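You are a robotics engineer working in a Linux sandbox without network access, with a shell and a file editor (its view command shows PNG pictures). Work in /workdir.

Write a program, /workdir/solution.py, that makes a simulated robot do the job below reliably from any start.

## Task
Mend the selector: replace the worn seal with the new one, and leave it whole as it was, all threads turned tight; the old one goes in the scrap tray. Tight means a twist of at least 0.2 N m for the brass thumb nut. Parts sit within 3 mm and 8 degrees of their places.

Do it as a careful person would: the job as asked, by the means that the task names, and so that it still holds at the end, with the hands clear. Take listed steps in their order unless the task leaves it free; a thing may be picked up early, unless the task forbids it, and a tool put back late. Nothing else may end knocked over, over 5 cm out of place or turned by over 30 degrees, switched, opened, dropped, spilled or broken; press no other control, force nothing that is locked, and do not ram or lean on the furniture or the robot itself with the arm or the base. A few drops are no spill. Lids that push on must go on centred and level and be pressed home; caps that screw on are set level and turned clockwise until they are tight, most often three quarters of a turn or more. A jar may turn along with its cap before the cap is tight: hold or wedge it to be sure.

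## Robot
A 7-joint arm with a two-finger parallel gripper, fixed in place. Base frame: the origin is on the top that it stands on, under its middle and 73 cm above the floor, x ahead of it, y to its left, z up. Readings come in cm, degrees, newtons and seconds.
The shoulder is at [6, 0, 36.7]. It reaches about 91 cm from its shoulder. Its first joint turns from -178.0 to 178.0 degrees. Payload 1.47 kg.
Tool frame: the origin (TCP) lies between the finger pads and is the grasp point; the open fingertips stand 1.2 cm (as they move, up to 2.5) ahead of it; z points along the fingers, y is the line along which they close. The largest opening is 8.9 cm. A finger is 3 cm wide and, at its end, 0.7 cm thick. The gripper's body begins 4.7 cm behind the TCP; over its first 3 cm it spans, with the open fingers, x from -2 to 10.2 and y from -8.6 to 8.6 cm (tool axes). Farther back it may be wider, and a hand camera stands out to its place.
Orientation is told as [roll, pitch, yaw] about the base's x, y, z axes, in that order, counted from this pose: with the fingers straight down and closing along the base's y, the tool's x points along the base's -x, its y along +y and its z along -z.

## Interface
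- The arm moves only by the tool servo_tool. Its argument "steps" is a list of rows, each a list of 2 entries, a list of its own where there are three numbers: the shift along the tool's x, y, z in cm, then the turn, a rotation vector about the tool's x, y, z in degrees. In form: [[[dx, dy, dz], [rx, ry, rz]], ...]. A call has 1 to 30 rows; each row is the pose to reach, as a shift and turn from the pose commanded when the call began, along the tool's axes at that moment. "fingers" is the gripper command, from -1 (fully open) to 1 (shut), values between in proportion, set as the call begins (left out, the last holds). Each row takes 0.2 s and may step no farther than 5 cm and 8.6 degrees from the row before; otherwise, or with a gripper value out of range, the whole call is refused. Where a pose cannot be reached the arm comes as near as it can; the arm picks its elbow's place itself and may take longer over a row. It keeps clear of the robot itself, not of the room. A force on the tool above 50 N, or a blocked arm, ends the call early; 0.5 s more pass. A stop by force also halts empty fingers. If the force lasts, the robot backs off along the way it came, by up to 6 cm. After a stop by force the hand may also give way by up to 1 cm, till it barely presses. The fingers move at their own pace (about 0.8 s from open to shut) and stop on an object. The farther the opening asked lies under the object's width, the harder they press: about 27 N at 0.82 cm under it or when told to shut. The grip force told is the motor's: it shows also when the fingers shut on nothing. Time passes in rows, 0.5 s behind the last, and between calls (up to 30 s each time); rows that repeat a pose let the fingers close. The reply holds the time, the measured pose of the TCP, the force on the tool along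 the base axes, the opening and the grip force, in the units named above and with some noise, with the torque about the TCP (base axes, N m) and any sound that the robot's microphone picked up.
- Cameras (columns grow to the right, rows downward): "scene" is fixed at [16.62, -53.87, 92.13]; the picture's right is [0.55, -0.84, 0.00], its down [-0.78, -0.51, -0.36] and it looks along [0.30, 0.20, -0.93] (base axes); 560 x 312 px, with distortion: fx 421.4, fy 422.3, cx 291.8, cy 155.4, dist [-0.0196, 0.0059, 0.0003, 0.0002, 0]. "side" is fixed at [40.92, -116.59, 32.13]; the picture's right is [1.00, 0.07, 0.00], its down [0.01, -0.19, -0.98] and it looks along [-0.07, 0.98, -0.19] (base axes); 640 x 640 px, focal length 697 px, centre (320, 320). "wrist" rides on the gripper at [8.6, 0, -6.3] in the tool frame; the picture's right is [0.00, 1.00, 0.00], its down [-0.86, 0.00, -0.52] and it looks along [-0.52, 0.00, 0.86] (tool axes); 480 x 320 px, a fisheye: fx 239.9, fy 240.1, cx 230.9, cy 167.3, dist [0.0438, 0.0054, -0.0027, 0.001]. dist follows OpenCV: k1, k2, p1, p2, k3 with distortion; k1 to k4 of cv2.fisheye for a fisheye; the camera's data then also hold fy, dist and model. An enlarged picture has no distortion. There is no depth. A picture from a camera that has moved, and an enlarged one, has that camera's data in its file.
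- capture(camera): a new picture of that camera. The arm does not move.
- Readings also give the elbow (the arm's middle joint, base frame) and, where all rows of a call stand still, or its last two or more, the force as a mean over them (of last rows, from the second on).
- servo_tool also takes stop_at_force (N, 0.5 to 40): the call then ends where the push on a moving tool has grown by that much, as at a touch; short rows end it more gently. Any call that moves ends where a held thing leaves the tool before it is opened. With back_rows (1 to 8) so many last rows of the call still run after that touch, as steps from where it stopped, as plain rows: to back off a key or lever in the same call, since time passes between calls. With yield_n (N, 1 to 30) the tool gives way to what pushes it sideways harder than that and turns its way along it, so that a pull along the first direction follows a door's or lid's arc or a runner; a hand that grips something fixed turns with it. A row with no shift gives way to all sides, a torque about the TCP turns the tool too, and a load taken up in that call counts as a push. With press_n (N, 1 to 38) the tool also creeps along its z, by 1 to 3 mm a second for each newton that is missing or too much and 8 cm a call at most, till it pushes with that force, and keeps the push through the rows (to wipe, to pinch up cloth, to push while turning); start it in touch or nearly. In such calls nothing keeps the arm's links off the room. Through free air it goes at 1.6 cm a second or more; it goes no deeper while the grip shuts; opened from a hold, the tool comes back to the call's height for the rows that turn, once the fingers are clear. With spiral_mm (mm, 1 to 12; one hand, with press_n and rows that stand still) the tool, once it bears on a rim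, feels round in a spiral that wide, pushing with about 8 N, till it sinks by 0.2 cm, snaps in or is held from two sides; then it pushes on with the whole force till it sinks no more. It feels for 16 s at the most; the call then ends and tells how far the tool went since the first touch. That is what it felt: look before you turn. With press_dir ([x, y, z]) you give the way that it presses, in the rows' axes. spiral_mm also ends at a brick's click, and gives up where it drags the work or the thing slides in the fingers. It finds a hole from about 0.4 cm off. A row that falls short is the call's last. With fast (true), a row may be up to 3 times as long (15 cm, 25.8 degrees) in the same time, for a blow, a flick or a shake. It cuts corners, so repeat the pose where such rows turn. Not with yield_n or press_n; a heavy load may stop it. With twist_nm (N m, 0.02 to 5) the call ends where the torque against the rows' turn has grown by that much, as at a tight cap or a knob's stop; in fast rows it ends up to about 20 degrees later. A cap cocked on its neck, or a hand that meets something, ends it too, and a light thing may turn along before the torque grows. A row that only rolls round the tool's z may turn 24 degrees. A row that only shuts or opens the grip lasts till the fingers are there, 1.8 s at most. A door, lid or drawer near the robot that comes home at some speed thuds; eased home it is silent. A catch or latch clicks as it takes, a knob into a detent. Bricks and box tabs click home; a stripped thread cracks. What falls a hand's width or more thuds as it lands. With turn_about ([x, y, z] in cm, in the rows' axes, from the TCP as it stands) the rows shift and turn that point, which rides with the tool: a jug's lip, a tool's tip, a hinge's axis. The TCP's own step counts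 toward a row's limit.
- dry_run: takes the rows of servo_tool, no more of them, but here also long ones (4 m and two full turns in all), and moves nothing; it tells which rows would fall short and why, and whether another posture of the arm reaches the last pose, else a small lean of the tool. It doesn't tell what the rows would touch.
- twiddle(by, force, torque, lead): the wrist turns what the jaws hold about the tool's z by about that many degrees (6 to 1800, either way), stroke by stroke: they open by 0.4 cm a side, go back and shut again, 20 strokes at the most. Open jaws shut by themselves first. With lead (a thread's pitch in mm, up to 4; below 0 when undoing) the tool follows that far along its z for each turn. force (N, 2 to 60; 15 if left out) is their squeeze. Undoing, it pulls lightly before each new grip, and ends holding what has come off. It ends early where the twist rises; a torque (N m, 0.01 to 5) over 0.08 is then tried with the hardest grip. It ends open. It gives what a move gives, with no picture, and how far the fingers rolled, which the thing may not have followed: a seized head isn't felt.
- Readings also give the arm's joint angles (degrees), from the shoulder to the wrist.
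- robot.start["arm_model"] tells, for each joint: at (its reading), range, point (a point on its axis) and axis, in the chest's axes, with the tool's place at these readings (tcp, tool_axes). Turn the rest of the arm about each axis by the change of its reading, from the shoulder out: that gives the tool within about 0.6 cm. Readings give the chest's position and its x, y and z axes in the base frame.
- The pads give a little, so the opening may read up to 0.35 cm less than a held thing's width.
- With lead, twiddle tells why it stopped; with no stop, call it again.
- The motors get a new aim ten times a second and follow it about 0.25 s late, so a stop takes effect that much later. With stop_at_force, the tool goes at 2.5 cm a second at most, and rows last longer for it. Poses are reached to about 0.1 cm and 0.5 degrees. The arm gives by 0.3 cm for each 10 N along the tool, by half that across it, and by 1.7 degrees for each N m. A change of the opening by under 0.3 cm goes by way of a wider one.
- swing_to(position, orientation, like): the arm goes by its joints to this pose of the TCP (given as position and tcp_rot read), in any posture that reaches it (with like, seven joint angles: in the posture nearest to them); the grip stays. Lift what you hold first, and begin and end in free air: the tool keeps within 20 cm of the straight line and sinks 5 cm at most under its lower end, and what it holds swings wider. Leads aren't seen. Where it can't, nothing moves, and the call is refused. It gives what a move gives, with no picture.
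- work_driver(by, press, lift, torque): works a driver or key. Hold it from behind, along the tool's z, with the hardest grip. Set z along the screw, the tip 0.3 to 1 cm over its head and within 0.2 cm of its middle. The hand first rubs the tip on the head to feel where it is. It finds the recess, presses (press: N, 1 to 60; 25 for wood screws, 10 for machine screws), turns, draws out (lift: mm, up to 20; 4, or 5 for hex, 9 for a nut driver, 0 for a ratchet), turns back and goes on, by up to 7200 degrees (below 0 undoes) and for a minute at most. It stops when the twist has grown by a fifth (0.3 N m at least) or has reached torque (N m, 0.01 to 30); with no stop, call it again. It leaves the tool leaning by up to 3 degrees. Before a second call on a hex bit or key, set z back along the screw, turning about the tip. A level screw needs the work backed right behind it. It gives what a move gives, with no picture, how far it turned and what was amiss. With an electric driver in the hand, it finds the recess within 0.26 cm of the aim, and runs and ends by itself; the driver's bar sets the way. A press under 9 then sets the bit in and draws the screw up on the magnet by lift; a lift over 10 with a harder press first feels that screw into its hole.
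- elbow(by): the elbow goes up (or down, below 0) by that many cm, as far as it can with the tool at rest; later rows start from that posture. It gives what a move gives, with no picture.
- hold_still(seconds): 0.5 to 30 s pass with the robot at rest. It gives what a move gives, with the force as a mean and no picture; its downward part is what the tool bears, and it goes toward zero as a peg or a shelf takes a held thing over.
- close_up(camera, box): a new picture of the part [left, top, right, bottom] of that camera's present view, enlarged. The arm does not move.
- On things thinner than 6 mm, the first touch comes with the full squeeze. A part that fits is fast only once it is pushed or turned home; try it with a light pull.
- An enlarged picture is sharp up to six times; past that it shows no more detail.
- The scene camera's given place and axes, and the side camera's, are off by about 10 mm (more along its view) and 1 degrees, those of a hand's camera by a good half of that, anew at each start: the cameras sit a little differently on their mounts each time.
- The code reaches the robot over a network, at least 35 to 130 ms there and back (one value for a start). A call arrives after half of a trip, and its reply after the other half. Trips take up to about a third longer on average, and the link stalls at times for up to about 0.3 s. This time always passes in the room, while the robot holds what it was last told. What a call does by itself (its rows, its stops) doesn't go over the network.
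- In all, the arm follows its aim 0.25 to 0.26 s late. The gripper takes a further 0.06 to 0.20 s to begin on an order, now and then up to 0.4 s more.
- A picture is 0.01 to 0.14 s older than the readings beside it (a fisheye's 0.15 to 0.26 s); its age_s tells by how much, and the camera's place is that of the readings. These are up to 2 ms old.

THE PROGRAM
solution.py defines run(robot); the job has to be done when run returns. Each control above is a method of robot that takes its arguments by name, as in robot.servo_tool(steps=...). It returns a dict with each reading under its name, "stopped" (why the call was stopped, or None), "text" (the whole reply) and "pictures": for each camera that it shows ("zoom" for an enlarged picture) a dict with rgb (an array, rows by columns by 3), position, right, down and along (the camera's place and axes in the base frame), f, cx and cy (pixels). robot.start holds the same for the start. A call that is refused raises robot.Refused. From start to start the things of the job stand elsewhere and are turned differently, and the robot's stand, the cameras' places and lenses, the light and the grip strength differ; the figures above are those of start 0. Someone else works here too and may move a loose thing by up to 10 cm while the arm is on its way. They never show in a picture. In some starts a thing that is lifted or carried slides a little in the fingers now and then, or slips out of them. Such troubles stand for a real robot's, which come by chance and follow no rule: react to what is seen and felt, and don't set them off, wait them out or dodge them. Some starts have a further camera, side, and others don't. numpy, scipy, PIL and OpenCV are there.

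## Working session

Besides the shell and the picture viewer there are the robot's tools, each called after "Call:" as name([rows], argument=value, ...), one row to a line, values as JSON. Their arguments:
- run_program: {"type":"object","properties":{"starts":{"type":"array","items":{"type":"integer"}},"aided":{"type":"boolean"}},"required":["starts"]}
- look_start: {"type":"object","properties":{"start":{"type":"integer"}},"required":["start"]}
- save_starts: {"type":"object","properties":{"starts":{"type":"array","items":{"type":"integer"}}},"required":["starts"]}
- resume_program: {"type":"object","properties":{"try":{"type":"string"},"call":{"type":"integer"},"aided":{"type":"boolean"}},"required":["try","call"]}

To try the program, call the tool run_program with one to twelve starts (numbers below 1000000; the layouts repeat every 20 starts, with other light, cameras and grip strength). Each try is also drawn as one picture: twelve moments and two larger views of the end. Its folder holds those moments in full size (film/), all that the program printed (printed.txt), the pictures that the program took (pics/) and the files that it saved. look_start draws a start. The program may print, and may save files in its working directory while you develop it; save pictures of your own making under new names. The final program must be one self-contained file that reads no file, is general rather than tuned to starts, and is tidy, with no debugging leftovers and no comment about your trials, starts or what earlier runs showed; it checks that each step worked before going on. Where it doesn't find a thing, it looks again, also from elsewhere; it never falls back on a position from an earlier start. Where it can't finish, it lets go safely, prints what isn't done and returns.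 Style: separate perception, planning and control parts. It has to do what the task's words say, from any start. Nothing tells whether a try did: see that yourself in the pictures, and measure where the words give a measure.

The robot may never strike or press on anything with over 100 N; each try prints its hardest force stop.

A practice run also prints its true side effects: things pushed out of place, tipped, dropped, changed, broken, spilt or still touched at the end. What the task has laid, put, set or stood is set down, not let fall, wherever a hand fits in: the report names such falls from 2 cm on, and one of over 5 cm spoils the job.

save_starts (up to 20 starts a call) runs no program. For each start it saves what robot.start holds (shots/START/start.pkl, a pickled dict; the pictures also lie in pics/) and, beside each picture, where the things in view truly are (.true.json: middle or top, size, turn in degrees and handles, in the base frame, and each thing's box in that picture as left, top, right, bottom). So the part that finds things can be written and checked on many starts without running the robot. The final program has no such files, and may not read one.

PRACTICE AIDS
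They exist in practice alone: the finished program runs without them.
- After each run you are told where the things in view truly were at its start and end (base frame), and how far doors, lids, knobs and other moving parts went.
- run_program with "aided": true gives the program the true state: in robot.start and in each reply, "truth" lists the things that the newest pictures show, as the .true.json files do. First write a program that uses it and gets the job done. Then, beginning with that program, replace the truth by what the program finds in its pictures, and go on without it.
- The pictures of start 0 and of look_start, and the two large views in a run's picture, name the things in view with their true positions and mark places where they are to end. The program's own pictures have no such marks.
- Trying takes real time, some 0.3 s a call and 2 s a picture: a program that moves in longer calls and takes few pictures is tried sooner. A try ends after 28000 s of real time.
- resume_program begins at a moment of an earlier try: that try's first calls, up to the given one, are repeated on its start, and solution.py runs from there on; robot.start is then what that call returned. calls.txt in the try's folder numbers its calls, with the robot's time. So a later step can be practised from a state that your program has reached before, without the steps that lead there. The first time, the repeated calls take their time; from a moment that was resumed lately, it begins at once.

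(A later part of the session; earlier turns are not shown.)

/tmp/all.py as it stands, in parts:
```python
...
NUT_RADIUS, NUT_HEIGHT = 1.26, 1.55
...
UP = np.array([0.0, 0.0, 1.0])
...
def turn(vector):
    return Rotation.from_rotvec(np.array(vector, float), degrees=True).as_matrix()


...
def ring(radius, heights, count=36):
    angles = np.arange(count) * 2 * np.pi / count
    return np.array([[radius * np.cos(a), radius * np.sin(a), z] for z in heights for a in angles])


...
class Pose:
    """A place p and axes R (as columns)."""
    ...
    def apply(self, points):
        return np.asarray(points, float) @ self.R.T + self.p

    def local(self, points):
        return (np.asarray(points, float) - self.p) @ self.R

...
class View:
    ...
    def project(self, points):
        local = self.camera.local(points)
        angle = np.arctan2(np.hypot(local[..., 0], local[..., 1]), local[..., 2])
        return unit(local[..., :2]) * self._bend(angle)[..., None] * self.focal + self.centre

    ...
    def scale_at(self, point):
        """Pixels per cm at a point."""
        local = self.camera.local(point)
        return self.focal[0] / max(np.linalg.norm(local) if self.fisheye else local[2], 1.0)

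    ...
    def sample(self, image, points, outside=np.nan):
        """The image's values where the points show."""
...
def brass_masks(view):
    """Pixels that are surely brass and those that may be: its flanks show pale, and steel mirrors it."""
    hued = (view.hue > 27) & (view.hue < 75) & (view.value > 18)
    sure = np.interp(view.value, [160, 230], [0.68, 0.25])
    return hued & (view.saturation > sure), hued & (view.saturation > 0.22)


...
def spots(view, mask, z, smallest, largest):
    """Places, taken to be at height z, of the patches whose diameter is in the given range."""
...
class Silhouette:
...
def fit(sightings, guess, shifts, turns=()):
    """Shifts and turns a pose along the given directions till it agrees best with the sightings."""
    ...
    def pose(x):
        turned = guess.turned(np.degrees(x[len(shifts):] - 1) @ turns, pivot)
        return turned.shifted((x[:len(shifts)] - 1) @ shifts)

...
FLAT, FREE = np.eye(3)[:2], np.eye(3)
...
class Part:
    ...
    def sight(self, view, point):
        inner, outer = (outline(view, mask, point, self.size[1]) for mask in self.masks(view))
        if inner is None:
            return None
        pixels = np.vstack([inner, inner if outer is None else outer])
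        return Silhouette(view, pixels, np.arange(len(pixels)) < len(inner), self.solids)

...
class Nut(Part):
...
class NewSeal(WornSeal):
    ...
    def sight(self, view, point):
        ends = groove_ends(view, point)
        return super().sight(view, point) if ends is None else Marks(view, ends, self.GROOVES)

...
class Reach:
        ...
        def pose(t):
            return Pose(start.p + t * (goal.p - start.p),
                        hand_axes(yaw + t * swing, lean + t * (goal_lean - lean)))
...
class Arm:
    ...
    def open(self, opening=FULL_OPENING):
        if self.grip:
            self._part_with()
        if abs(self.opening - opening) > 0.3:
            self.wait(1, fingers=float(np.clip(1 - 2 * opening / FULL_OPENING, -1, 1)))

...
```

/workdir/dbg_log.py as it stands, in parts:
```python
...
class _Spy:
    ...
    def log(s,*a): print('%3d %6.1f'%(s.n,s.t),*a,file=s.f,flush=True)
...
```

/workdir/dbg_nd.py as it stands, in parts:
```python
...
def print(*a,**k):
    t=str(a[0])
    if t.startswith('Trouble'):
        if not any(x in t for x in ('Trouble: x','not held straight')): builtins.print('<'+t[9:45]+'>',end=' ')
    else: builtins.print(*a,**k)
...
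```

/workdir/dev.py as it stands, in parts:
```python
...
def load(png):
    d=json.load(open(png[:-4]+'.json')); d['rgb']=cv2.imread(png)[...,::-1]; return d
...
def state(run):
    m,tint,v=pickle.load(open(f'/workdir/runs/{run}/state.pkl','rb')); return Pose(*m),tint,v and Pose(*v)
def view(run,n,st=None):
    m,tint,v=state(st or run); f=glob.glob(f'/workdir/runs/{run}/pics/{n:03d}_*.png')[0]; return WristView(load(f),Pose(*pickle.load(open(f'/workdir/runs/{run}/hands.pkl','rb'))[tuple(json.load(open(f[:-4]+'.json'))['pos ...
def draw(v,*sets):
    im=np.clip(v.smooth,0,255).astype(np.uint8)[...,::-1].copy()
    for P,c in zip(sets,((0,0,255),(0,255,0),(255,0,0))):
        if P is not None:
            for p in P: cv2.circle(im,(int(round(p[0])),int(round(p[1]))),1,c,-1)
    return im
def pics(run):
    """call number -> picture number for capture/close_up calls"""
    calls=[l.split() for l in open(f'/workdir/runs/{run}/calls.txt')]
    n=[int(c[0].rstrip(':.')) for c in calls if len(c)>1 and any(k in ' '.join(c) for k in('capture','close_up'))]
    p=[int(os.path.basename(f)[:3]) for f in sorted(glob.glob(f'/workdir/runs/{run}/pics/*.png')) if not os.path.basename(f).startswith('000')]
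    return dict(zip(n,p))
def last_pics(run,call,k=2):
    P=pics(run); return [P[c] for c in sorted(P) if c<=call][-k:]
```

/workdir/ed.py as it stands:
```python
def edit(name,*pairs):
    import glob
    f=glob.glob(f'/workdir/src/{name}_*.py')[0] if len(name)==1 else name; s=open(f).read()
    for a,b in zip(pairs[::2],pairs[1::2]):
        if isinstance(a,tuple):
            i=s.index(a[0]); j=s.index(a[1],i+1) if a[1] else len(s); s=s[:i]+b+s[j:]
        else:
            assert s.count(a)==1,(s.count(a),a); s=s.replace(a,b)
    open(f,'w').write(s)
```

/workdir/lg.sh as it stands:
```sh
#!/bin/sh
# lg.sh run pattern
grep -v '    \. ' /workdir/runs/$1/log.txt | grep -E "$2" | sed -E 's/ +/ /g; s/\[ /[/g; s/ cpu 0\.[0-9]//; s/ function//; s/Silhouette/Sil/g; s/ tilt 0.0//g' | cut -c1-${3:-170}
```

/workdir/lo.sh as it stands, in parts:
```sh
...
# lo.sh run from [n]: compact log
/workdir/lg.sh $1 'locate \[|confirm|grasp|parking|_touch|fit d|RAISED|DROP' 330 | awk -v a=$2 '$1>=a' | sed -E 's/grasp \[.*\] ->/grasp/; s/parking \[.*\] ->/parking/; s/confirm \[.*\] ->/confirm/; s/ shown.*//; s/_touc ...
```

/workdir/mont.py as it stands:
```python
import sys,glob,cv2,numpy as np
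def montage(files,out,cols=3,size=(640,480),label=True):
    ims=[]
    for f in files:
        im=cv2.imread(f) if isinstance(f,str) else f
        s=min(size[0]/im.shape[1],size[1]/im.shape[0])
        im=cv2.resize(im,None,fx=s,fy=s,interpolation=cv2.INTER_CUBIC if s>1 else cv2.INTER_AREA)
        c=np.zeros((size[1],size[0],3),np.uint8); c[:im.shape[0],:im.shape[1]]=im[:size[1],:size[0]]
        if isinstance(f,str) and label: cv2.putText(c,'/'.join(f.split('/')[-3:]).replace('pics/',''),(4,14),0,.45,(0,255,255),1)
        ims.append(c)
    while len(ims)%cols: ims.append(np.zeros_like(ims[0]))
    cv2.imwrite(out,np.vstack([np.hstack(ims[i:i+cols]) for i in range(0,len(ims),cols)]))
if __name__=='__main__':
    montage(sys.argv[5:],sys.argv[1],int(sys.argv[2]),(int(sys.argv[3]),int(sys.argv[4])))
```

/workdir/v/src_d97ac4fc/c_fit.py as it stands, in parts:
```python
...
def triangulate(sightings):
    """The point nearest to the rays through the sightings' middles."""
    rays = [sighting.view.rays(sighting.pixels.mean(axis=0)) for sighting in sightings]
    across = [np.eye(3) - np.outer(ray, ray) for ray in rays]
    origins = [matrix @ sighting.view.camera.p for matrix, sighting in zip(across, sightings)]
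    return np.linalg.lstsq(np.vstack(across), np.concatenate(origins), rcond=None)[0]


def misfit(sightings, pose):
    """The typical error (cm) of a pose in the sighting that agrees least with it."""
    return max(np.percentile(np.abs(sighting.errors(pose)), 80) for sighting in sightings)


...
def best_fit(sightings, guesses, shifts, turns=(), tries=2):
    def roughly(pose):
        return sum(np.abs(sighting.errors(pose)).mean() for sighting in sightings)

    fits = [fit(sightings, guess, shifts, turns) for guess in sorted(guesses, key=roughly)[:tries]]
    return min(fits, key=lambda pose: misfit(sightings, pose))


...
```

Call:
run_program(starts=[42,43,46,47,49,53], aided=true)

```text
start 42: the program ran to its end; ended at 476 s after 290 calls; force stops 0; side effects: none; picture: runs/060_start42/film.png
truly, at the start (base frame, cm): new seal middle [39.9, -16.3, 0.6], turned -136.0 degrees; stator head middle [41.4, -32.2, 8.0], turned -45.0 degrees; brass thumb nut middle [37.3, -28.1, 8.1], turned -45.0 degrees; brass thumb nut middle [45.5, -36.3, 8.1], turned -45.0 degrees; scrap tray top [57.5, -37.2, 0.4], turned -48.0 degrees; leaflet middle [65.7, -17.1, 13.3], turned -47.0 degrees; filter cartridge middle [23.7, 22.3, 3.5], turned -45.0 degrees; reagent tube middle [20.9, 19.4, 3.2], turned -45.0 degrees; filter cartridge middle [26.5, 25.1, 3.5], turned -45.0 degrees; reagent tube middle [18.0, 16.6, 3.2], turned -45.0 degrees
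truly, at the end (base frame, cm): new seal middle [39.9, -16.3, 0.6], turned -136.0 degrees; stator head middle [41.3, -32.2, 8.0], turned -45.0 degrees; brass thumb nut middle [40.2, -12.4, 0.8], turned 120.0 degrees; brass thumb nut middle [44.1, -20.0, 0.8], turned -83.0 degrees; scrap tray top [57.5, -37.2, 0.4], turned -48.0 degrees; leaflet middle [65.7, -17.1, 13.3], turned -47.0 degrees; scrap tray middle [57.5, -37.2, 1.4], turned -48.0 degrees

108 +1 r3.3> [((-6,2,8),0)] 
88 -1 r2.6> [((-15,13,1),0)] 
109 -1 r3.3> [((-7,11,1),0)]

start 43: the program ran to its end; ended at 518 s after 304 calls; force stops 0; side effects: none; picture: runs/060_start43/film.png
truly, at the start (base frame, cm): new seal middle [32.5, -45.2, 0.6], turned 151.0 degrees; stator head middle [48.4, -39.2, 8.0], turned -45.0 degrees; brass thumb nut middle [44.3, -35.1, 8.1], turned -45.0 degrees; brass thumb nut middle [52.5, -43.3, 8.1], turned -45.0 degrees; worn seal middle [48.4, -39.2, 5.9], turned -45.0 degrees; scrap tray top [55.3, -59.5, 0.4], turned -78.0 degrees; leaflet middle [68.4, -16.3, 13.3], turned -41.0 degrees
truly, at the end (base frame, cm): new seal middle [28.0, -49.2, 0.6], turned -160.0 degrees; stator head middle [48.4, -39.3, 8.0], turned -45.0 degrees; brass thumb nut middle [31.5, -36.8, 0.8], turned -41.0 degrees; brass thumb nut middle [61.2, -38.3, 1.1], turned -103.0 degrees; worn seal middle [48.4, -39.3, 5.9], turned -45.0 degrees; scrap tray top [55.3, -59.5, 0.4], turned -78.0 degrees; scrap tray middle [55.3, -59.5, 1.4], turned -78.0 degrees; leaflet middle [68.4, -16.3, 13.3], turned -41.0 degrees

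86 +1 r0.9> [((-12,-20,1),90)] 
80 +1 r3.8> [((8,10,1),46)]

start 46: the program ran to its end; ended at 639 s after 367 calls; force stops 0; side effects: none; picture: runs/060_start46/film.png
truly, at the start (base frame, cm): new seal middle [24.9, -21.8, 0.6], turned 58.0 degrees; stator head middle [41.4, -25.1, 8.0], turned -45.0 degrees; brass thumb nut middle [37.3, -21.0, 8.1], turned -45.0 degrees; brass thumb nut middle [45.5, -29.2, 8.1], turned -45.0 degrees; worn seal middle [41.4, -25.1, 5.9], turned -45.0 degrees; scrap tray top [58.7, -36.2, 0.4], turned -55.0 degrees; leaflet middle [56.7, -8.3, 13.3], turned -48.0 degrees; scrap tray middle [58.7, -36.2, 1.4], turned -55.0 degrees
truly, at the end (base frame, cm): new seal middle [24.9, -21.8, 0.6], turned 58.0 degrees; stator head middle [41.3, -25.1, 8.0], turned -45.0 degrees; brass thumb nut middle [40.0, -13.3, 0.8], turned 145.0 degrees; brass thumb nut middle [34.5, -32.5, 0.8], turned -177.0 degrees; worn seal middle [41.4, -25.1, 5.9], turned -45.0 degrees; scrap tray top [58.7, -36.2, 0.4], turned -55.0 degrees; scrap tray middle [58.7, -36.2, 1.4], turned -55.0 degrees; leaflet middle [56.9, -8.2, 13.3], turned -48.0 degrees

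91 +1 r2.6> [((-9,7,1),0)] 
115 +1 r0.9> [((-6,12,1),180)] <the hand met something.> <the hand met something.>

start 47: the program ran to its end; ended at 558 s after 337 calls; force stops 0; side effects: none; picture: runs/060_start47/film.png
truly, at the start (base frame, cm): new seal middle [27.3, -27.9, 0.6], turned -76.0 degrees; stator head middle [52.0, -35.7, 8.0], turned -45.0 degrees; brass thumb nut middle [47.9, -31.6, 8.1], turned -45.0 degrees; brass thumb nut middle [56.1, -39.8, 8.1], turned -45.0 degrees; worn seal middle [52.0, -35.7, 5.9], turned -45.0 degrees; scrap tray top [65.1, -56.7, 0.4], turned -62.0 degrees
truly, at the end (base frame, cm): new seal middle [27.3, -27.9, 0.6], turned -76.0 degrees; stator head middle [51.9, -35.7, 8.0], turned -45.0 degrees; brass thumb nut middle [51.3, -20.3, 1.1], turned -66.0 degrees; brass thumb nut middle [38.4, -25.5, 0.8], turned -40.0 degrees; worn seal middle [52.0, -35.7, 5.9], turned -45.0 degrees; scrap tray top [65.1, -56.7, 0.4], turned -62.0 degrees; leaflet middle [73.7, -21.0, 13.3], turned -37.0 degrees; pipette tip middle [23.0, 7.4, 3.0], turned -45.0 degrees; pipette tip middle [25.8, 10.3, 3.0], turned -45.0 degrees; scrap tray middle [65.1, -56.7, 1.4], turned -62.0 degrees

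95 -1 r0.8> [((-11,10,1),46)] 
81 -1 r1.6> [((9,11,1),180)]

start 49: the program ran to its end; ended at 540 s after 318 calls; force stops 0; side effects: none; picture: runs/060_start49/film.png
truly, at the start (base frame, cm): new seal middle [35.2, -48.0, 0.6], turned 88.0 degrees; stator head middle [41.4, -32.2, 8.0], turned -45.0 degrees; brass thumb nut middle [37.3, -28.1, 8.1], turned -45.0 degrees; brass thumb nut middle [45.5, -36.3, 8.1], turned -45.0 degrees; worn seal middle [41.4, -32.2, 5.9], turned -45.0 degrees; scrap tray top [61.1, -46.9, 0.4], turned -47.0 degrees
truly, at the end (base frame, cm): new seal middle [35.2, -48.0, 0.6], turned 88.0 degrees; stator head middle [41.3, -32.2, 8.0], turned -45.0 degrees; brass thumb nut middle [38.6, -41.0, 1.1], turned 159.0 degrees; brass thumb nut middle [27.1, -26.9, 0.8], turned -162.0 degrees; worn seal middle [41.4, -32.2, 5.9], turned -45.0 degrees; scrap tray top [61.1, -46.9, 0.4], turned -47.0 degrees; leaflet middle [63.7, -18.0, 13.3], turned -29.0 degrees; scrap tray middle [61.1, -46.9, 1.4], turned -47.0 degrees; pipette tip middle [12.4, 11.0, 3.0], turned -45.0 degrees

101 +1 r1.1> [((4,-8,1),46)] 
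119 -1 r1.0> [((10,11,1),180)]

start 53: the program ran to its end; ended at 542 s after 323 calls; force stops 0; side effects: none; picture: runs/060_start53/film.png
truly, at the start (base frame, cm): new seal middle [42.5, -39.5, 0.6], turned 74.0 degrees; stator head middle [44.9, -28.6, 8.0], turned -45.0 degrees; brass thumb nut middle [40.8, -24.5, 8.1], turned -45.0 degrees; brass thumb nut middle [49.0, -32.7, 8.1], turned -45.0 degrees; worn seal middle [44.9, -28.6, 5.9], turned -45.0 degrees; scrap tray top [53.8, -42.4, 0.4], turned 40.0 degrees
truly, at the end (base frame, cm): new seal middle [42.5, -39.5, 0.6], turned 74.0 degrees; stator head middle [44.9, -28.7, 8.0], turned -45.0 degrees; brass thumb nut middle [45.2, -20.4, 0.8], turned -41.0 degrees; brass thumb nut middle [60.2, -33.1, 0.8], turned -12.0 degrees; worn seal middle [44.9, -28.6, 5.9], turned -45.0 degrees; scrap tray top [53.8, -42.4, 0.4], turned 40.0 degrees; scrap tray middle [53.8, -42.4, 1.4], turned 40.0 degrees; leaflet middle [71.3, -10.2, 13.3], turned -25.0 degrees

103 +1 r2.9> [((-6,6,1),0)] 
108 +1 r3.0> [((13,22,1),79)] <the hand met something.>
```

```bash
cd /workdir && for r in 43 47 49; do echo == $r; ./lg.sh 060_start$r 'locate \[|DROP|RAISED|pick|park ' 150 | awk '$1>120' | sed -E 's/^([0-9]+) [0-9.]+/\1/'; done
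```

```text
== 43
148 pick [near nut:P([-5.798 -0.018 9.383] yaw 45.4)] -> None
157 DROP [((-12, -20, 1), 90)]
183 locate [[Sil Sil]] -> P([-11.213 -20.467 1.279] yaw 60.7 tilt 90.0) 0.018
195 pick [near nut:P([-11.275 -20.5 1.275] yaw 60.5 tilt 90.0)] -> None
200 park [] -> None cpu 3.6
207 locate [[Sil Sil]] -> P([-13.725 -10.216 0.007] yaw 42.1) 0.017
213 locate [[Sil Sil]] -> P([5.789 -0.003 7.292] yaw 44.2) 0.02
286 pick [far nut:P([5.703 -0.035 9.296] yaw 54.9)] -> None
294 DROP [((8, 10, 1), 46)]
302 locate [[Sil Sil]] -> P([8.437 9.577 0.1 ] yaw 49.0) 0.02
== 47
165 pick [near nut:P([-5.845 -0.016 9.29 ] yaw 40.9)] -> None
174 DROP [((-11, 10, 1), 46)]
186 locate [[Sil Sil]] -> P([-11.514 10.285 0.199] yaw 42.9) 0.02
192 locate [[Sil Sil]] -> P([5.791 0.015 7.261] yaw 43.7) 0.02
264 pick [far nut:P([5.791 -0.068 9.354] yaw 39.5)] -> None
272 DROP [((9, 11, 1), 180)]
310 locate [[Sil Sil]] -> P([9.206 11.308 1.603] yaw 42.6 tilt 180.0) 0.017
321 pick [far nut:P([9.206 11.308 1.614] yaw 29.0 tilt 180.0)] -> None
327 park [] -> None cpu 5.8
335 locate [[Sil Sil]] -> P([-16.837 -2.364 -0.044] yaw 44.7) 0.019
== 49
130 pick [near nut:P([-5.818 -0.035 9.406] yaw 47.9)] -> None
138 DROP [((4, -8, 1), 46)]
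161 locate [[Sil Sil]] -> P([4.416 -8.148 0.194] yaw 50.0) 0.023
167 locate [[Sil Sil]] -> P([5.774 0.014 7.285] yaw 44.7) 0.02
238 pick [far nut:P([5.804 -0.06 9.35 ] yaw 49.5)] -> None
246 DROP [((10, 11, 1), 180)]
267 locate [[Sil Sil]] -> P([9.557 11.277 1.597] yaw 50.6 tilt 180.0) 0.018
278 pick [far nut:P([9.606 11.278 1.597] yaw 45.4 tilt 180.0)] -> None
285 park [] -> None cpu 5.3
292 locate [[Sil Sil]] -> P([-11.66 -8.95 1.236] yaw 29.0 tilt 90.0) 0.019
303 pick [far nut:P([-11.656 -8.926 1.233] yaw 28.5 tilt 90.0)] -> None
309 park [] -> None cpu 2.7
316 locate [[Sil Sil]] -> P([-13.826 -6.368 0.064] yaw 46.8) 0.018
```

```bash
cd /workdir && sed -n 1,185p src/c_fit.py && cat > t_nut.py <<'E'
from dev import *
ims=[]
for run,call in (('060_start43',302),('060_start47',186),('060_start49',161),('060_start47',335)):
    m,tint,valve=state(run); V=[view(run,n) for n in last_pics(run,call)]
    nut=Nut('n'); S=[]
    for v in V:
        c=min(spots(v,brass_masks(v)[1],1,1.2,4),key=lambda p:np.linalg.norm(v.project(p)-v.size/2)); S.append(nut.sight(v,c))
    point,landmark=triangulate(S),S[0].landmark
    out=[];P=[]
    for tilt in nut.rests:
        axes=[turn(x) for x in ring(tilt,[0],12 if tilt%180 else 1)]
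        p=best_fit(S,[Pose(point-R@landmark,R) for R in axes],FREE,UP); P.append(p)
        out.append('t%d mis %.4f gap %.2f'%(tilt,misfit(S,p),p.apply(nut.points)[:,2].min()))
    print(run,out)
    for s in S: ims.append(draw(s.view,s.view.project(P[0].apply(nut.points)),s.view.project(P[1].apply(nut.points))))
montage(ims,'v/nut44.png',4,(330,330))
E
python3 t_nut.py
```

```text
def disc(diameter):
    size = 2 * int(diameter / 2) + 1
    return cv2.getStructuringElement(cv2.MORPH_ELLIPSE, (size, size))


def counterclockwise(pixels):
    spokes = pixels - pixels.mean(axis=0)
    return pixels[np.argsort(-np.arctan2(spokes[:, 1], spokes[:, 0]))]


def outline(view, mask, point, diameter, count=100):
    """Rim pixels of the patch of about this diameter that shows nearest to a point, or None."""
    scale, middle = view.scale_at(point), view.project(point)
    mask = cv2.morphologyEx(mask.astype(np.uint8), cv2.MORPH_CLOSE, disc(0.12 * scale))
    mask = ndimage.binary_fill_holes(mask).astype(np.uint8)
    mask = cv2.morphologyEx(mask, cv2.MORPH_OPEN, disc(0.25 * scale))
    rims = [rim[:, 0] for rim in cv2.findContours(mask, cv2.RETR_EXTERNAL, cv2.CHAIN_APPROX_NONE)[0]
            if 0.15 < cv2.contourArea(rim) / (diameter * scale) ** 2 < 3.0]
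    if not rims:
        return None
    rim = min(rims, key=lambda rim: np.linalg.norm(rim.mean(axis=0) - middle))
    spokes = rim - cv2.convexHull(rim)[:, 0].mean(axis=0)
    sectors = np.floor(np.arctan2(spokes[:, 1], spokes[:, 0]) * count / (2 * np.pi))
    order = np.argsort(-np.linalg.norm(spokes, axis=1))
    rim = rim[order[np.unique(sectors[order], return_index=True)[1]]]
    rim = rim[view.inside(rim, 2)]
    return rim.astype(float) if len(rim) > count / 2 else None


def groove_ends(view, point):
    """Pixels of the four ends of the two grooves in a seal's face, or None."""
    scale = view.scale_at(point)
    dark = view.grey < 0.67 * cv2.morphologyEx(view.grey, cv2.MORPH_CLOSE, disc(0.3 * scale))
    streaks = []
    for pixels in patches(dark, least=0.04 * scale ** 2):
        spread, axes = np.linalg.eigh(np.cov(pixels.T))
        half = np.sqrt(3 * spread[1]) * axes[:, 1]
        if 0.2 < np.linalg.norm(half) / scale < 0.85:
            streaks.append((pixels, pixels.mean(axis=0), half))
    rated = []
    for (first, a, half_a), (second, b, half_b) in combinations(streaks, 2):
        along = (half_a + np.copysign(1, half_a @ half_b) * half_b) / GROOVE_LENGTH
        axes = np.array([along, (a - b) / (2 * GROOVE_OFFSET)])
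        most, least = np.linalg.svd(axes)[1] / scale
        if 0.6 < most < 1.6 and least > 0.3:
            flat = (np.vstack([first, second]) - (a + b) / 2) @ np.linalg.inv(axes)
            on_circle = np.mean(np.abs(np.linalg.norm(flat, axis=1) - PORT_CIRCLE) < 0.085)
            rated.append((on_circle, np.array([a + half_a, a - half_a, b + half_b, b - half_b])))
    on_circle, ends = max(rated, key=lambda entry: entry[0], default=(0, None))
    return counterclockwise(ends) if on_circle > 0.9 else None


def dots_on_tan(view, scale):
    """Pixels of the small dark dots on a tan ground, and their strengths, the strongest first."""
    radius = max(round(0.17 * scale), 2)
    hoop = cv2.circle(np.zeros((2 * radius + 1,) * 2, np.uint8), (radius, radius), radius, 1)
    warmth = 2 * view.smooth[..., 0] - view.smooth[..., 2]
    depth = 0.85 * cv2.erode(warmth, hoop) - warmth
    tan = (view.hue > 15) & (view.hue < 62) & (view.saturation > 0.12) & (view.saturation < 0.7)
    tan = cv2.filter2D(tan.astype(np.float32), -1, hoop / hoop.sum())
    dots = []
    for pixels in patches(depth > 0.5, least=2):
        columns, rows = pixels.T
        if tan[rows, columns].max() > 0.5:
            weights = depth[rows, columns]
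            dots.append((weights.sum(), *np.average(pixels, axis=0, weights=weights)))
    dots = np.array(sorted(dots, reverse=True)[:16]).reshape(-1, 3)
    return dots[:, 1:], dots[:, 0]


def port_bores(view, point):
    """Pixels of the stator's six port bores, or None."""
    scale = view.scale_at(point)
    dots, strengths = dots_on_tan(view, scale)
    hexagons = []
    for three in map(list, combinations(range(len(dots)), 3)):
        middle = dots[three].mean(axis=0)
        spokes = dots[three] - middle
        if 0.7 < np.linalg.norm(spokes, axis=1).max() / (PORT_CIRCLE * scale) < 1.5:
            gaps = np.linalg.norm((middle - spokes)[:, None] - dots, axis=2)
            six = list({*three, *gaps.argmin(axis=1)})
            if len(six) == 6 and gaps.min(axis=1).max() < 0.22 * scale:
                hexagons.append(six)
    if not hexagons:
        return None
    return counterclockwise(dots[max(hexagons, key=lambda six: strengths[six].sum())])


@dataclass
class Marks:
    """Pixels that show a ring of known points of a part, from any one of them on."""
    view: View
    pixels: np.ndarray
    points: np.ndarray
    NOISE = 0.015

    @property
    def landmark(self):
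        return self.points.mean(axis=0)

    def errors(self, pose):
        shown = self.view.project(pose.apply(self.points))
        gaps = (np.roll(self.pixels, k, axis=0) - shown for k in range(len(shown)))
        return min(gaps, key=np.linalg.norm).ravel() / self.view.scale_at(pose.p)


@dataclass
class Silhouette:
    """Pixels at the outline of a part that is made of convex solids, given by their corners."""
    view: View
    pixels: np.ndarray
    inner: np.ndarray       # whether a pixel may lie within the true outline, or else beyond it
    solids: list
    NOISE = 0.04
    COMPASS = ring(1.0, [0], 72)[:, :2].T

    @property
    def landmark(self):
        return self.solids[0].mean(axis=0)

    def errors(self, pose):
        reach = self.pixels @ self.COMPASS
        bounds = [(self.view.project(pose.apply(solid)) @ self.COMPASS).max(axis=0) for solid in self.solids]
        beyond = np.min([(reach - bound).max(axis=1) for bound in bounds], axis=0) / self.view.scale_at(pose.p)
        return np.where(self.inner == (beyond > 0), beyond, 0.02 * np.tanh(beyond / 0.05))


def triangulate(sightings):
    """The point nearest to the rays through the sightings' middles."""
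    rays = [sighting.view.rays(sighting.pixels.mean(axis=0)) for sighting in sightings]
    across = [np.eye(3) - np.outer(ray, ray) for ray in rays]
    origins = [matrix @ sighting.view.camera.p for matrix, sighting in zip(across, sightings)]
    return np.linalg.lstsq(np.vstack(across), np.concatenate(origins), rcond=None)[0]


def misfit(sightings, pose):
    """The typical error (cm) of a pose in the sighting that agrees least with it."""
    return max(np.percentile(np.abs(sighting.errors(pose)), 80) for sighting in sightings)


def fit(sightings, guess, shifts, turns=()):
    """Shifts and turns a pose along the given directions till it agrees best with the sightings."""
    shifts, turns = np.reshape(shifts, (-1, 3)), np.reshape(turns, (-1, 3))
    pivot = guess.apply(sightings[0].landmark)

    def pose(x):
        turned = guess.turned(np.degrees(x[len(shifts):] - 1) @ turns, pivot)
        return turned.shifted((x[:len(shifts)] - 1) @ shifts)

    def errors(x):
        trial = pose(x)
        return np.concatenate([sighting.errors(trial) for sighting in sightings])

    x = np.ones(len(shifts) + len(turns))
    for scale in (0.15, 0.02):
        x = least_squares(errors, x, loss="cauchy", f_scale=scale, diff_step=1e-3,
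                          xtol=2e-4, ftol=1e-4, max_nfev=25).x
    return pose(x)


def best_fit(sightings, guesses, shifts, turns=(), tries=2):
    def roughly(pose):
        return sum(np.abs(sighting.errors(pose)).mean() for sighting in sightings)

    fits = [fit(sightings, guess, shifts, turns) for guess in sorted(guesses, key=roughly)[:tries]]
    return min(fits, key=lambda pose: misfit(sightings, pose))


def calibrate(sightings, mount, stator):
    """Corrects the wrist camera's mount and the seated stator's pose by sightings of that stator."""
    def poses(x):
        return mount @ Pose(x[:3], turn(x[3:6])), Pose.level(stator.p + [x[6], x[7], 0], stator.yaw + x[8])

    def errors(x):
        camera, pose = poses(x)
        for sighting in sightings:
            sighting.view.camera = sighting.view.hand @ camera
        return np.concatenate([sighting.errors(pose) for sighting in sightings] + [0.005 * x[:6]])

    x = np.zeros(9)
    for scale in (0.3, 0.02):
        x = least_squares(errors, x, loss="cauchy", f_scale=scale).x
    return poses(x)


060_start43 ['t0 mis 0.0199 gap 0.11', 't44 mis 0.0199 gap -0.11', 't90 mis 0.0546 gap 0.15', 't180 mis 0.0199 gap 0.61']
060_start47 ['t0 mis 0.0200 gap 0.20', 't44 mis 0.0185 gap -0.04', 't90 mis 0.1159 gap 0.15', 't180 mis 0.0199 gap 0.70']
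060_start49 ['t0 mis 0.0227 gap 0.19', 't44 mis 0.0183 gap 0.03', 't90 mis 0.1155 gap 0.13', 't180 mis 0.0212 gap 0.70']
060_start47 ['t0 mis 0.0186 gap -0.04', 't44 mis 0.0199 gap -0.27', 't90 mis 0.0468 gap 0.06', 't180 mis 0.0182 gap 0.46']
```

View /workdir/v/nut44.png

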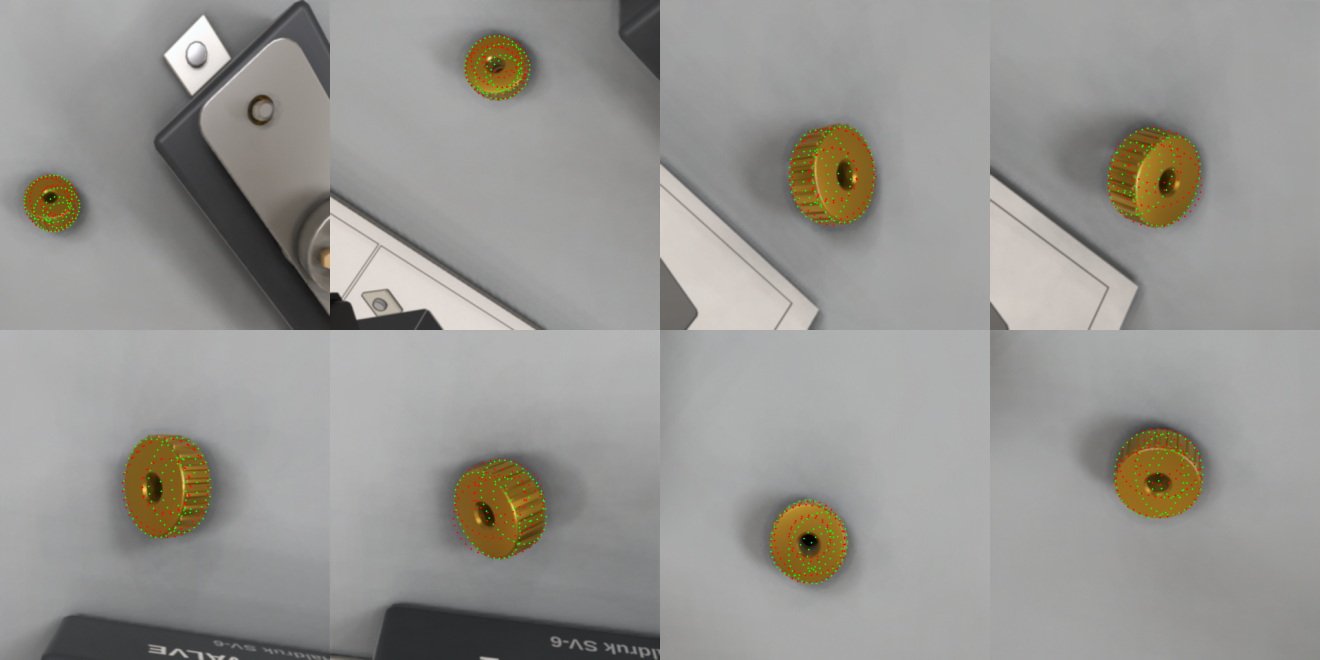

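```bash
cd /workdir && cat > t_nut.py <<'E'
from dev import *
import re
from multiprocessing import Pool
def cases():
    for run in sorted(glob.glob('runs/0[456]*')):
        if not os.path.exists(run+'/hands.pkl'): continue
        L=open(run+'/log.txt').read().split('\n')
        for i,l in enumerate(L):
            if 'locate [[' in l and i+1<len(L) and '_examine' in L[i+1] and 'nut' in L[i+1]:
                m=re.search(r'-> P\(\[(.*?)\] yaw (\S+) tilt (\S+)\)',l)
                if m: yield os.path.basename(run),int(l.split()[0]),np.array(m.group(1).split(),float),float(m.group(3))
def sightings(run,call,p):
    valve=state(run)[2]; nut=Nut('n'); return [nut.sight(view(run,n),valve.apply(p)+.5*UP) for n in last_pics(run,call)]
def work(c):
    run,call,p,tilt=c; S=sightings(run,call,p); nut=Nut('n')
    if None in S: return None
    point,landmark=triangulate(S),S[0].landmark; F=[]
    for t in nut.rests:
        for x in ring(t,[0],6 if t%180 else 1):
            R=turn(x); q=fit(S,Pose(point-R@landmark,R),FREE,UP); F.append((t,q.p,q.R,misfit(S,q)))
    return c,F
if __name__=='__main__':
    C=list(cases()); rng=np.random.default_rng(0)
    odd=lambda c:c[3]>1 or 0.09<c[2][2]<7 or c[0][:3] in('046','047','048','049','060')
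    C=[c for c in C if odd(c) or rng.random()<0.3]; print(len(C))
    with Pool(2) as P: R=[r for r in P.map(work,C) if r]
    pickle.dump(R,open('/tmp/nutfits.pkl','wb'))
E
time OMP_NUM_THREADS=1 python3 t_nut.py
```

```text
248multiprocessing.pool.RemoteTraceback: 
"""
Traceback (most recent call last):
  File "/workdir/t_nut.py", line 15, in work
    run,call,p,tilt=c; S=sightings(run,call,p); nut=Nut('n')
                         ~~~~~~~~~^^^^^^^^^^^^
  File "/workdir/t_nut.py", line 13, in sightings
    valve=state(run)[2]; nut=Nut('n'); return [nut.sight(view(run,n),valve.apply(p)+.5*UP) for n in last_pics(run,call)]
                                                         ~~~~^^^^^^^
  File "/workdir/dev.py", line 21, in view
    m,tint,v=state(st or run); f=glob.glob(f'/workdir/runs/{run}/pics/{n:03d}_*.png')[0]; return WristView(load(f),Pose(*pickle.load(open(f'/workdir/runs/{run}/hands.pkl','rb'))[tuple(json.load(open(f[:-4]+'.json'))['position'])]),m,tint)
                                 ~~~~~~~~~~~~~~~~~~~~~~~~~~~~~~~~~~~~~~~~~~~~~~~~~~~~^^^
IndexError: list index out of range
"""

The above exception was the direct cause of the following exception:

Traceback (most recent call last):
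  File "/workdir/t_nut.py", line 26, in <module>
    with Pool(2) as P: R=[r for r in P.map(work,C) if r]
                                     ~~~~~^^^^^^^^
IndexError: list index out of range

real	0m58.189s
user	1m50.590s
sys	0m0.598s
```

```bash
cd /workdir && python3 - <<'E'
from ed import edit
edit('/workdir/dev.py',"""p=[int(os.path.basename(f)[:3]) for f in sorted(glob.glob(f'/workdir/runs/{run}/pics/*.png')) if not os.path.basename(f).startswith('000')]""","""p=sorted(int(os.path.basename(f).split('_')[0]) for f in glob.glob(f'/workdir/runs/{run}/pics/*.png') if not os.path.basename(f).startswith('000'))""")
edit('/workdir/t_nut.py',"def work(c):\n","def work(c):\n    try: return work1(c)\n    except Exception as e: print(c[:2],repr(e))\ndef work1(c):\n")
E
time OMP_NUM_THREADS=1 python3 t_nut.py | tail -5
cat > t_nut2.py <<'E'
from t_nut import *
R=pickle.load(open('/tmp/nutfits.pkl','rb')); nut=Nut('n')
def shade(S,pose):
    out=[]
    for seen in S:
        z=NUT_HEIGHT*(pose.local(seen.view.camera.p)[2]>0)
        mouth,face=(seen.view.sample(seen.view.grey,pose.apply(ring(r,[z],12)),1) for r in (0.15,0.55))
        out.append(min(np.mean(mouth)/np.median(face),1))
    return np.mean(out)
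O=[]
for c,F in R:
    run,call,p,tilt=c; S=sightings(run,call,p)
    O.append((c,[(t,P,M,mis,shade(S,Pose(P,M)),Pose(P,M).apply(nut.points)[:,2].min()) for t,P,M,mis in F]))
pickle.dump(O,open('/tmp/nutfits2.pkl','wb'))
E
python3 t_nut2.py
cat > t_nut3.py <<'E'
from t_nut import *
O=pickle.load(open('/tmp/nutfits2.pkl','rb')); ims=[]; nut=Nut('n')
W=float(sys.argv[1]); st={}
for c,F in O:
    run,call,p,tilt=c; g=7.3 if p[2]>6 else 4.5 if p[2]>3.5 else 0
    ok=[f for f in F if f[3]<.06 and (abs(f[5]-g)<.3 or f[0]==0 and g>6)]
    if not ok: continue
    sc=lambda f:f[3]+.01*(f[0]>1)+W*f[4]
    ok.sort(key=sc); b=ok[0]; other=[f for f in ok if f[2][:,2]@b[2][:,2]<.95]
    st.setdefault((b[0],g),[]).append((b[4],sc(other[0])-sc(b) if other else 1))
    if abs(b[0]-tilt)>5 or other and sc(other[0])-sc(b)<.008:
        print(len(ims)//2,run,call,'z%.2f t%d ->'%(p[2],tilt),*['t%d m%.3f s%.2f g%.2f|'%(f[0],f[3],f[4],f[5]-g) for f in [b]+other[:1]])
        for s in sightings(run,call,p):
            q=Pose(b[1],b[2]); im=draw(s.view,s.view.project(q.apply(ring(.3,[NUT_HEIGHT]))),s.view.project(q.apply(ring(.75,[0]))))
            x,y=s.pixels.mean(axis=0).astype(int); h=int(1.8*s.view.scale_at(q.p)); im=cv2.resize(im[max(y-h,0):y+h,max(x-h,0):x+h],(150,150),interpolation=cv2.INTER_AREA); cv2.putText(im,str(len(ims)//2),(2,14),0,.5,(0,255,255),1); ims.append(im)
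for k,v in st.items(): v=np.array(v); print(k,len(v),'shade',np.percentile(v[:,0],[0,50,100]),'margin',np.percentile(v[:,1],[0,10,50]))
montage(ims,'v/nut44.png',8,(150,150))
E
python3 t_nut3.py 0.06
```

```text
248
0 040_start18 219 z8.10 t44 -> t0 m0.020 s0.28 g0.63| t44 m0.020 s0.77 g0.29|
1 040_start18 231 z8.07 t44 -> t0 m0.020 s0.27 g0.54| t44 m0.020 s0.70 g0.26|
2 047_start14 234 z7.31 t0 -> t0 m0.020 s0.72 g0.01| t44 m0.020 s0.61 g-0.09|
3 048_start0 193 z0.17 t0 -> t90 m0.020 s0.39 g0.04| t90 m0.020 s0.49 g-0.05|
4 048_start19 168 z7.94 t44 -> t0 m0.019 s0.41 g0.42| t44 m0.020 s0.37 g0.13|
5 048_start19 175 z8.69 t90 -> t0 m0.019 s0.41 g0.38| t44 m0.020 s0.40 g0.17|
6 048_start19 187 z7.89 t44 -> t0 m0.020 s0.36 g0.36| t44 m0.020 s0.45 g0.09|
7 048_start19 194 z7.95 t44 -> t0 m0.020 s0.35 g0.40| t44 m0.020 s0.45 g0.21|
8 048_start19 201 z7.84 t44 -> t0 m0.020 s0.36 g0.30| t44 m0.020 s0.46 g0.05|
9 048_start19 208 z7.91 t44 -> t0 m0.020 s0.35 g0.33| t44 m0.020 s0.49 g0.08|
10 049_start8 346 z2.06 t139 -> t44 m0.057 s0.58 g-0.01| t44 m0.044 s0.86 g0.04|
11 060_start43 302 z0.10 t0 -> t44 m0.020 s0.49 g-0.03| t0 m0.020 s0.80 g0.10|
12 060_start47 186 z0.20 t0 -> t44 m0.018 s0.41 g-0.03| t0 m0.020 s0.94 g0.20|
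13 060_start49 161 z0.19 t0 -> t44 m0.018 s0.41 g0.02| t0 m0.025 s0.90 g0.19|
14 060_start53 243 z0.47 t0 -> t44 m0.020 s0.69 g0.00| t44 m0.020 s1.00 g0.10|
(0, 0) 91 shade [0.132 0.338 0.89 ] margin [0.011 0.024 0.031]
(0, 7.3) 95 shade [0.241 0.439 0.721] margin [0.004 0.016 0.024]
(180, 0) 24 shade [0.2   0.388 0.811] margin [0.03  0.033 1.   ]
(90, 0) 16 shade [0.391 0.727 1.   ] margin [0.006 1.    1.   ]
(90, 4.5) 14 shade [0.977 1.    1.   ] margin [1. 1. 1.]
(44, 0) 8 shade [0.405 0.457 0.694] margin [0.005 0.008 0.024]
real	1m17.053s
user	2m18.966s
sys	0m1.002s
```

View /workdir/v/nut44.png

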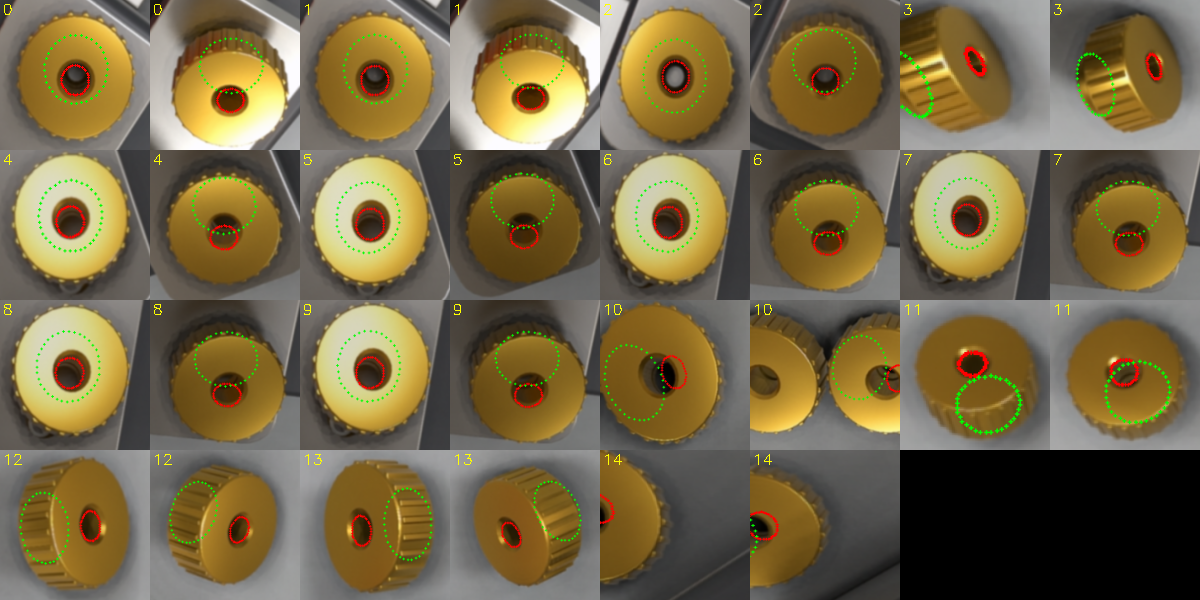

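```bash
cd /workdir && sed -i 's/seen.view.sample(seen.view.grey,/seen.view.sample(seen.view.saturation*seen.view.value+1,/; s/(0.15,0.55)/(0.15,0.58)/' t_nut2.py && python3 t_nut2.py && python3 t_nut3.py 0.06; ./lg.sh 060_start53 'locate \[|DROP|RAISED|pick|park |_exam' 170 | awk '$1>120' | sed -E 's/^([0-9]+) [0-9.]+/\1/'; echo;  ./lg.sh 060_start46 'locate \[|DROP|RAISED|pick|park |grasp' 170 | awk '$1>220' | sed -E 's/^([0-9]+) [0-9.]+/\1/; s/grasp \[.*\] ->/grasp/'
```

```text
0 040_start18 219 z8.10 t44 -> t0 m0.020 s0.30 g0.63| t44 m0.020 s0.81 g0.29|
1 040_start18 231 z8.07 t44 -> t0 m0.020 s0.31 g0.54| t44 m0.020 s0.69 g0.26|
2 048_start0 193 z0.17 t0 -> t90 m0.020 s0.62 g-0.05| t90 m0.020 s0.63 g0.04|
3 048_start19 168 z7.94 t44 -> t0 m0.019 s0.56 g0.42| t44 m0.020 s0.71 g0.13|
4 048_start19 175 z8.69 t90 -> t0 m0.019 s0.56 g0.38| t44 m0.020 s0.76 g0.17|
5 048_start19 187 z7.89 t44 -> t0 m0.020 s0.48 g0.36| t44 m0.020 s0.77 g0.14|
6 048_start19 194 z7.95 t44 -> t0 m0.020 s0.48 g0.40| t44 m0.020 s0.78 g0.21|
7 048_start19 201 z7.84 t44 -> t0 m0.020 s0.48 g0.30| t44 m0.020 s0.80 g0.07|
8 048_start19 208 z7.91 t44 -> t0 m0.020 s0.49 g0.33| t44 m0.020 s0.79 g0.15|
9 049_start8 346 z2.06 t139 -> t44 m0.057 s0.57 g-0.01| t44 m0.044 s0.82 g0.04|
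10 060_start43 302 z0.10 t0 -> t44 m0.020 s0.42 g-0.03| t44 m0.020 s0.61 g-0.02|
11 060_start47 186 z0.20 t0 -> t44 m0.018 s0.48 g-0.03| t0 m0.020 s0.96 g0.20|
12 060_start49 161 z0.19 t0 -> t44 m0.018 s0.46 g0.02| t0 m0.025 s0.91 g0.19|
13 060_start53 243 z0.47 t0 -> t44 m0.020 s0.66 g0.00| t44 m0.020 s1.00 g0.10|
(0, 0) 91 shade [0.186 0.274 0.795] margin [0.015 0.032 0.036]
(0, 7.3) 95 shade [0.12  0.242 0.604] margin [0.019 0.029 0.036]
(180, 0) 24 shade [0.183 0.3   0.813] margin [0.032 0.037 1.   ]
(90, 0) 16 shade [0.622 0.841 1.   ] margin [0.001 1.    1.   ]
(90, 4.5) 14 shade [0.819 0.85  1.   ] margin [1. 1. 1.]
(44, 0) 8 shade [0.422 0.524 0.662] margin [0.003 0.009 0.022]
121 pick [near nut:P([-5.835 -0.023 9.325] yaw 40.8)] -> None
129 DROP [((-6, 6, 1), 0)]
137 locate [[Sil Sil]] -> P([-5.578 6.083 -0.009] yaw 46.2) 0.02
137 _examine [near nut:P([-5.578 6.083 -0.009] yaw 46.2) [42.303 -22.05 10.275] -45.000] -> True
143 locate [[Sil Sil]] -> P([5.81 -0.006 7.325] yaw 40.6) 0.02
143 _examine [far nut:P([5.81 -0.006 7.325] yaw 40.6) [49.012 -32.739 8.075] -44.030] -> True
214 pick [far nut:P([5.703 0.015 9.288] yaw 46.3)] -> None
222 DROP [((13, 22, 1), 79)]
227 _examine [far nut:P([4.865 2.801 9.5 ] yaw -155.4 tilt 0.2) [50.329 -30.092 10.275] -45.000] -> False
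231 _examine [far nut:P([4.865 2.801 9.5 ] yaw -155.4 tilt 0.2) [45.219 -27.738 8.075] -75] -> False
237 locate [[Sil Sil]] -> P([-5.598 6.058 0.068] yaw 42.9) 0.02
237 _examine [far nut:P([4.865 2.801 9.5 ] yaw -155.4 tilt 0.2) [44.349 -27.141 5.275] 45] -> False
243 locate [[Sil Sil]] -> P([-5.638 6.082 0.467] yaw 18.8) 0.02
243 _examine [far nut:P([4.865 2.801 9.5 ] yaw -155.4 tilt 0.2) [42.951 -26.182 0.775] 45] -> False
249 locate [[Sil Sil]] -> P([14.167 21.696 1.135] yaw 64.3 tilt 90.0) 0.057
249 _examine [far nut:P([14.167 21.696 1.135] yaw 64.3 tilt 90.0) [70.441 -22.206 0.775] -75] -> True
255 pick RAISED Blocked('the hand met something')
274 locate [[Sil Sil]] -> P([13.894 21.892 1.23 ] yaw 68.4 tilt 90.0) 0.019
274 _examine [far nut:P([13.894 21.892 1.23 ] yaw 68.4 tilt 90.0) [69.941 -22.444 1.243] -45.000] -> True
285 pick [far nut:P([13.754 21.931 1.283] yaw 69.9 tilt 90.0)] -> None
290 park [] -> None cpu 4.1
297 locate [[Sil Sil]] -> P([14.847 14.416 1.27 ] yaw 110.4 tilt 90.0) 0.018
297 _examine [far nut:P([14.847 14.416 1.27 ] yaw 110.4 tilt 90.0) [64.727 -28.554 1.254] -45.000] -> True
308 pick [far nut:P([14.843 14.333 1.265] yaw 109.7 tilt 90.0)] -> None
314 park [] -> None cpu 3.1
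321 locate [[Sil Sil]] -> P([13.978 7.652 0.039] yaw 41.1) 0.02
321 _examine [far nut:P([13.978 7.652 0.039] yaw 41.1) [60.5 -32.848 1.007] -45.000] -> True

225 pick [far nut:P([5.745 0.017 9.375] yaw 44.4)] -> None
233 DROP [((-6, 12, 1), 180)]
265 locate [[Sil Sil]] -> P([-6.029 12.083 1.575] yaw 45.8 tilt 180.0) 0.018
265 grasp P([-6.03 12.038 3.224] yaw 87.7 tilt 150.0) spin 6
271 pick RAISED Blocked('the hand met something')
291 locate [[Sil Sil]] -> P([-6.021 12.091 1.557] yaw 45.4 tilt 180.0) 0.018
291 grasp P([-5.135 11.728 3.038] yaw 157.7 tilt 130.0) spin
298 pick RAISED Blocked('the hand met something')
318 locate [[Sil Sil]] -> P([-6.011 12.103 1.615] yaw 45.2 tilt 180.0) 0.018
318 grasp P([-6.522 11.294 3.097] yaw 57.7 tilt 130.0) spin 3
329 pick [far nut:P([-6.051 12.015 1.612] yaw 46.2 tilt 180.0)] -> None
335 park [] -> None cpu 5.5
342 locate [[Sil Sil]] -> P([2.986 -11.693 1.27 ] yaw 117.8 tilt 90.0) 0.018
342 grasp P([0.969 -12.756 2.945] yaw 27.8 tilt 125.0) spin 
353 pick [far nut:P([3.012 -11.801 1.27 ] yaw 117.8 tilt 90.0)] -> None
358 park [] -> None cpu 1.6
365 locate [[Sil Sil]] -> P([0.316 -10.088 -0.005] yaw 43.1) 0.018
```

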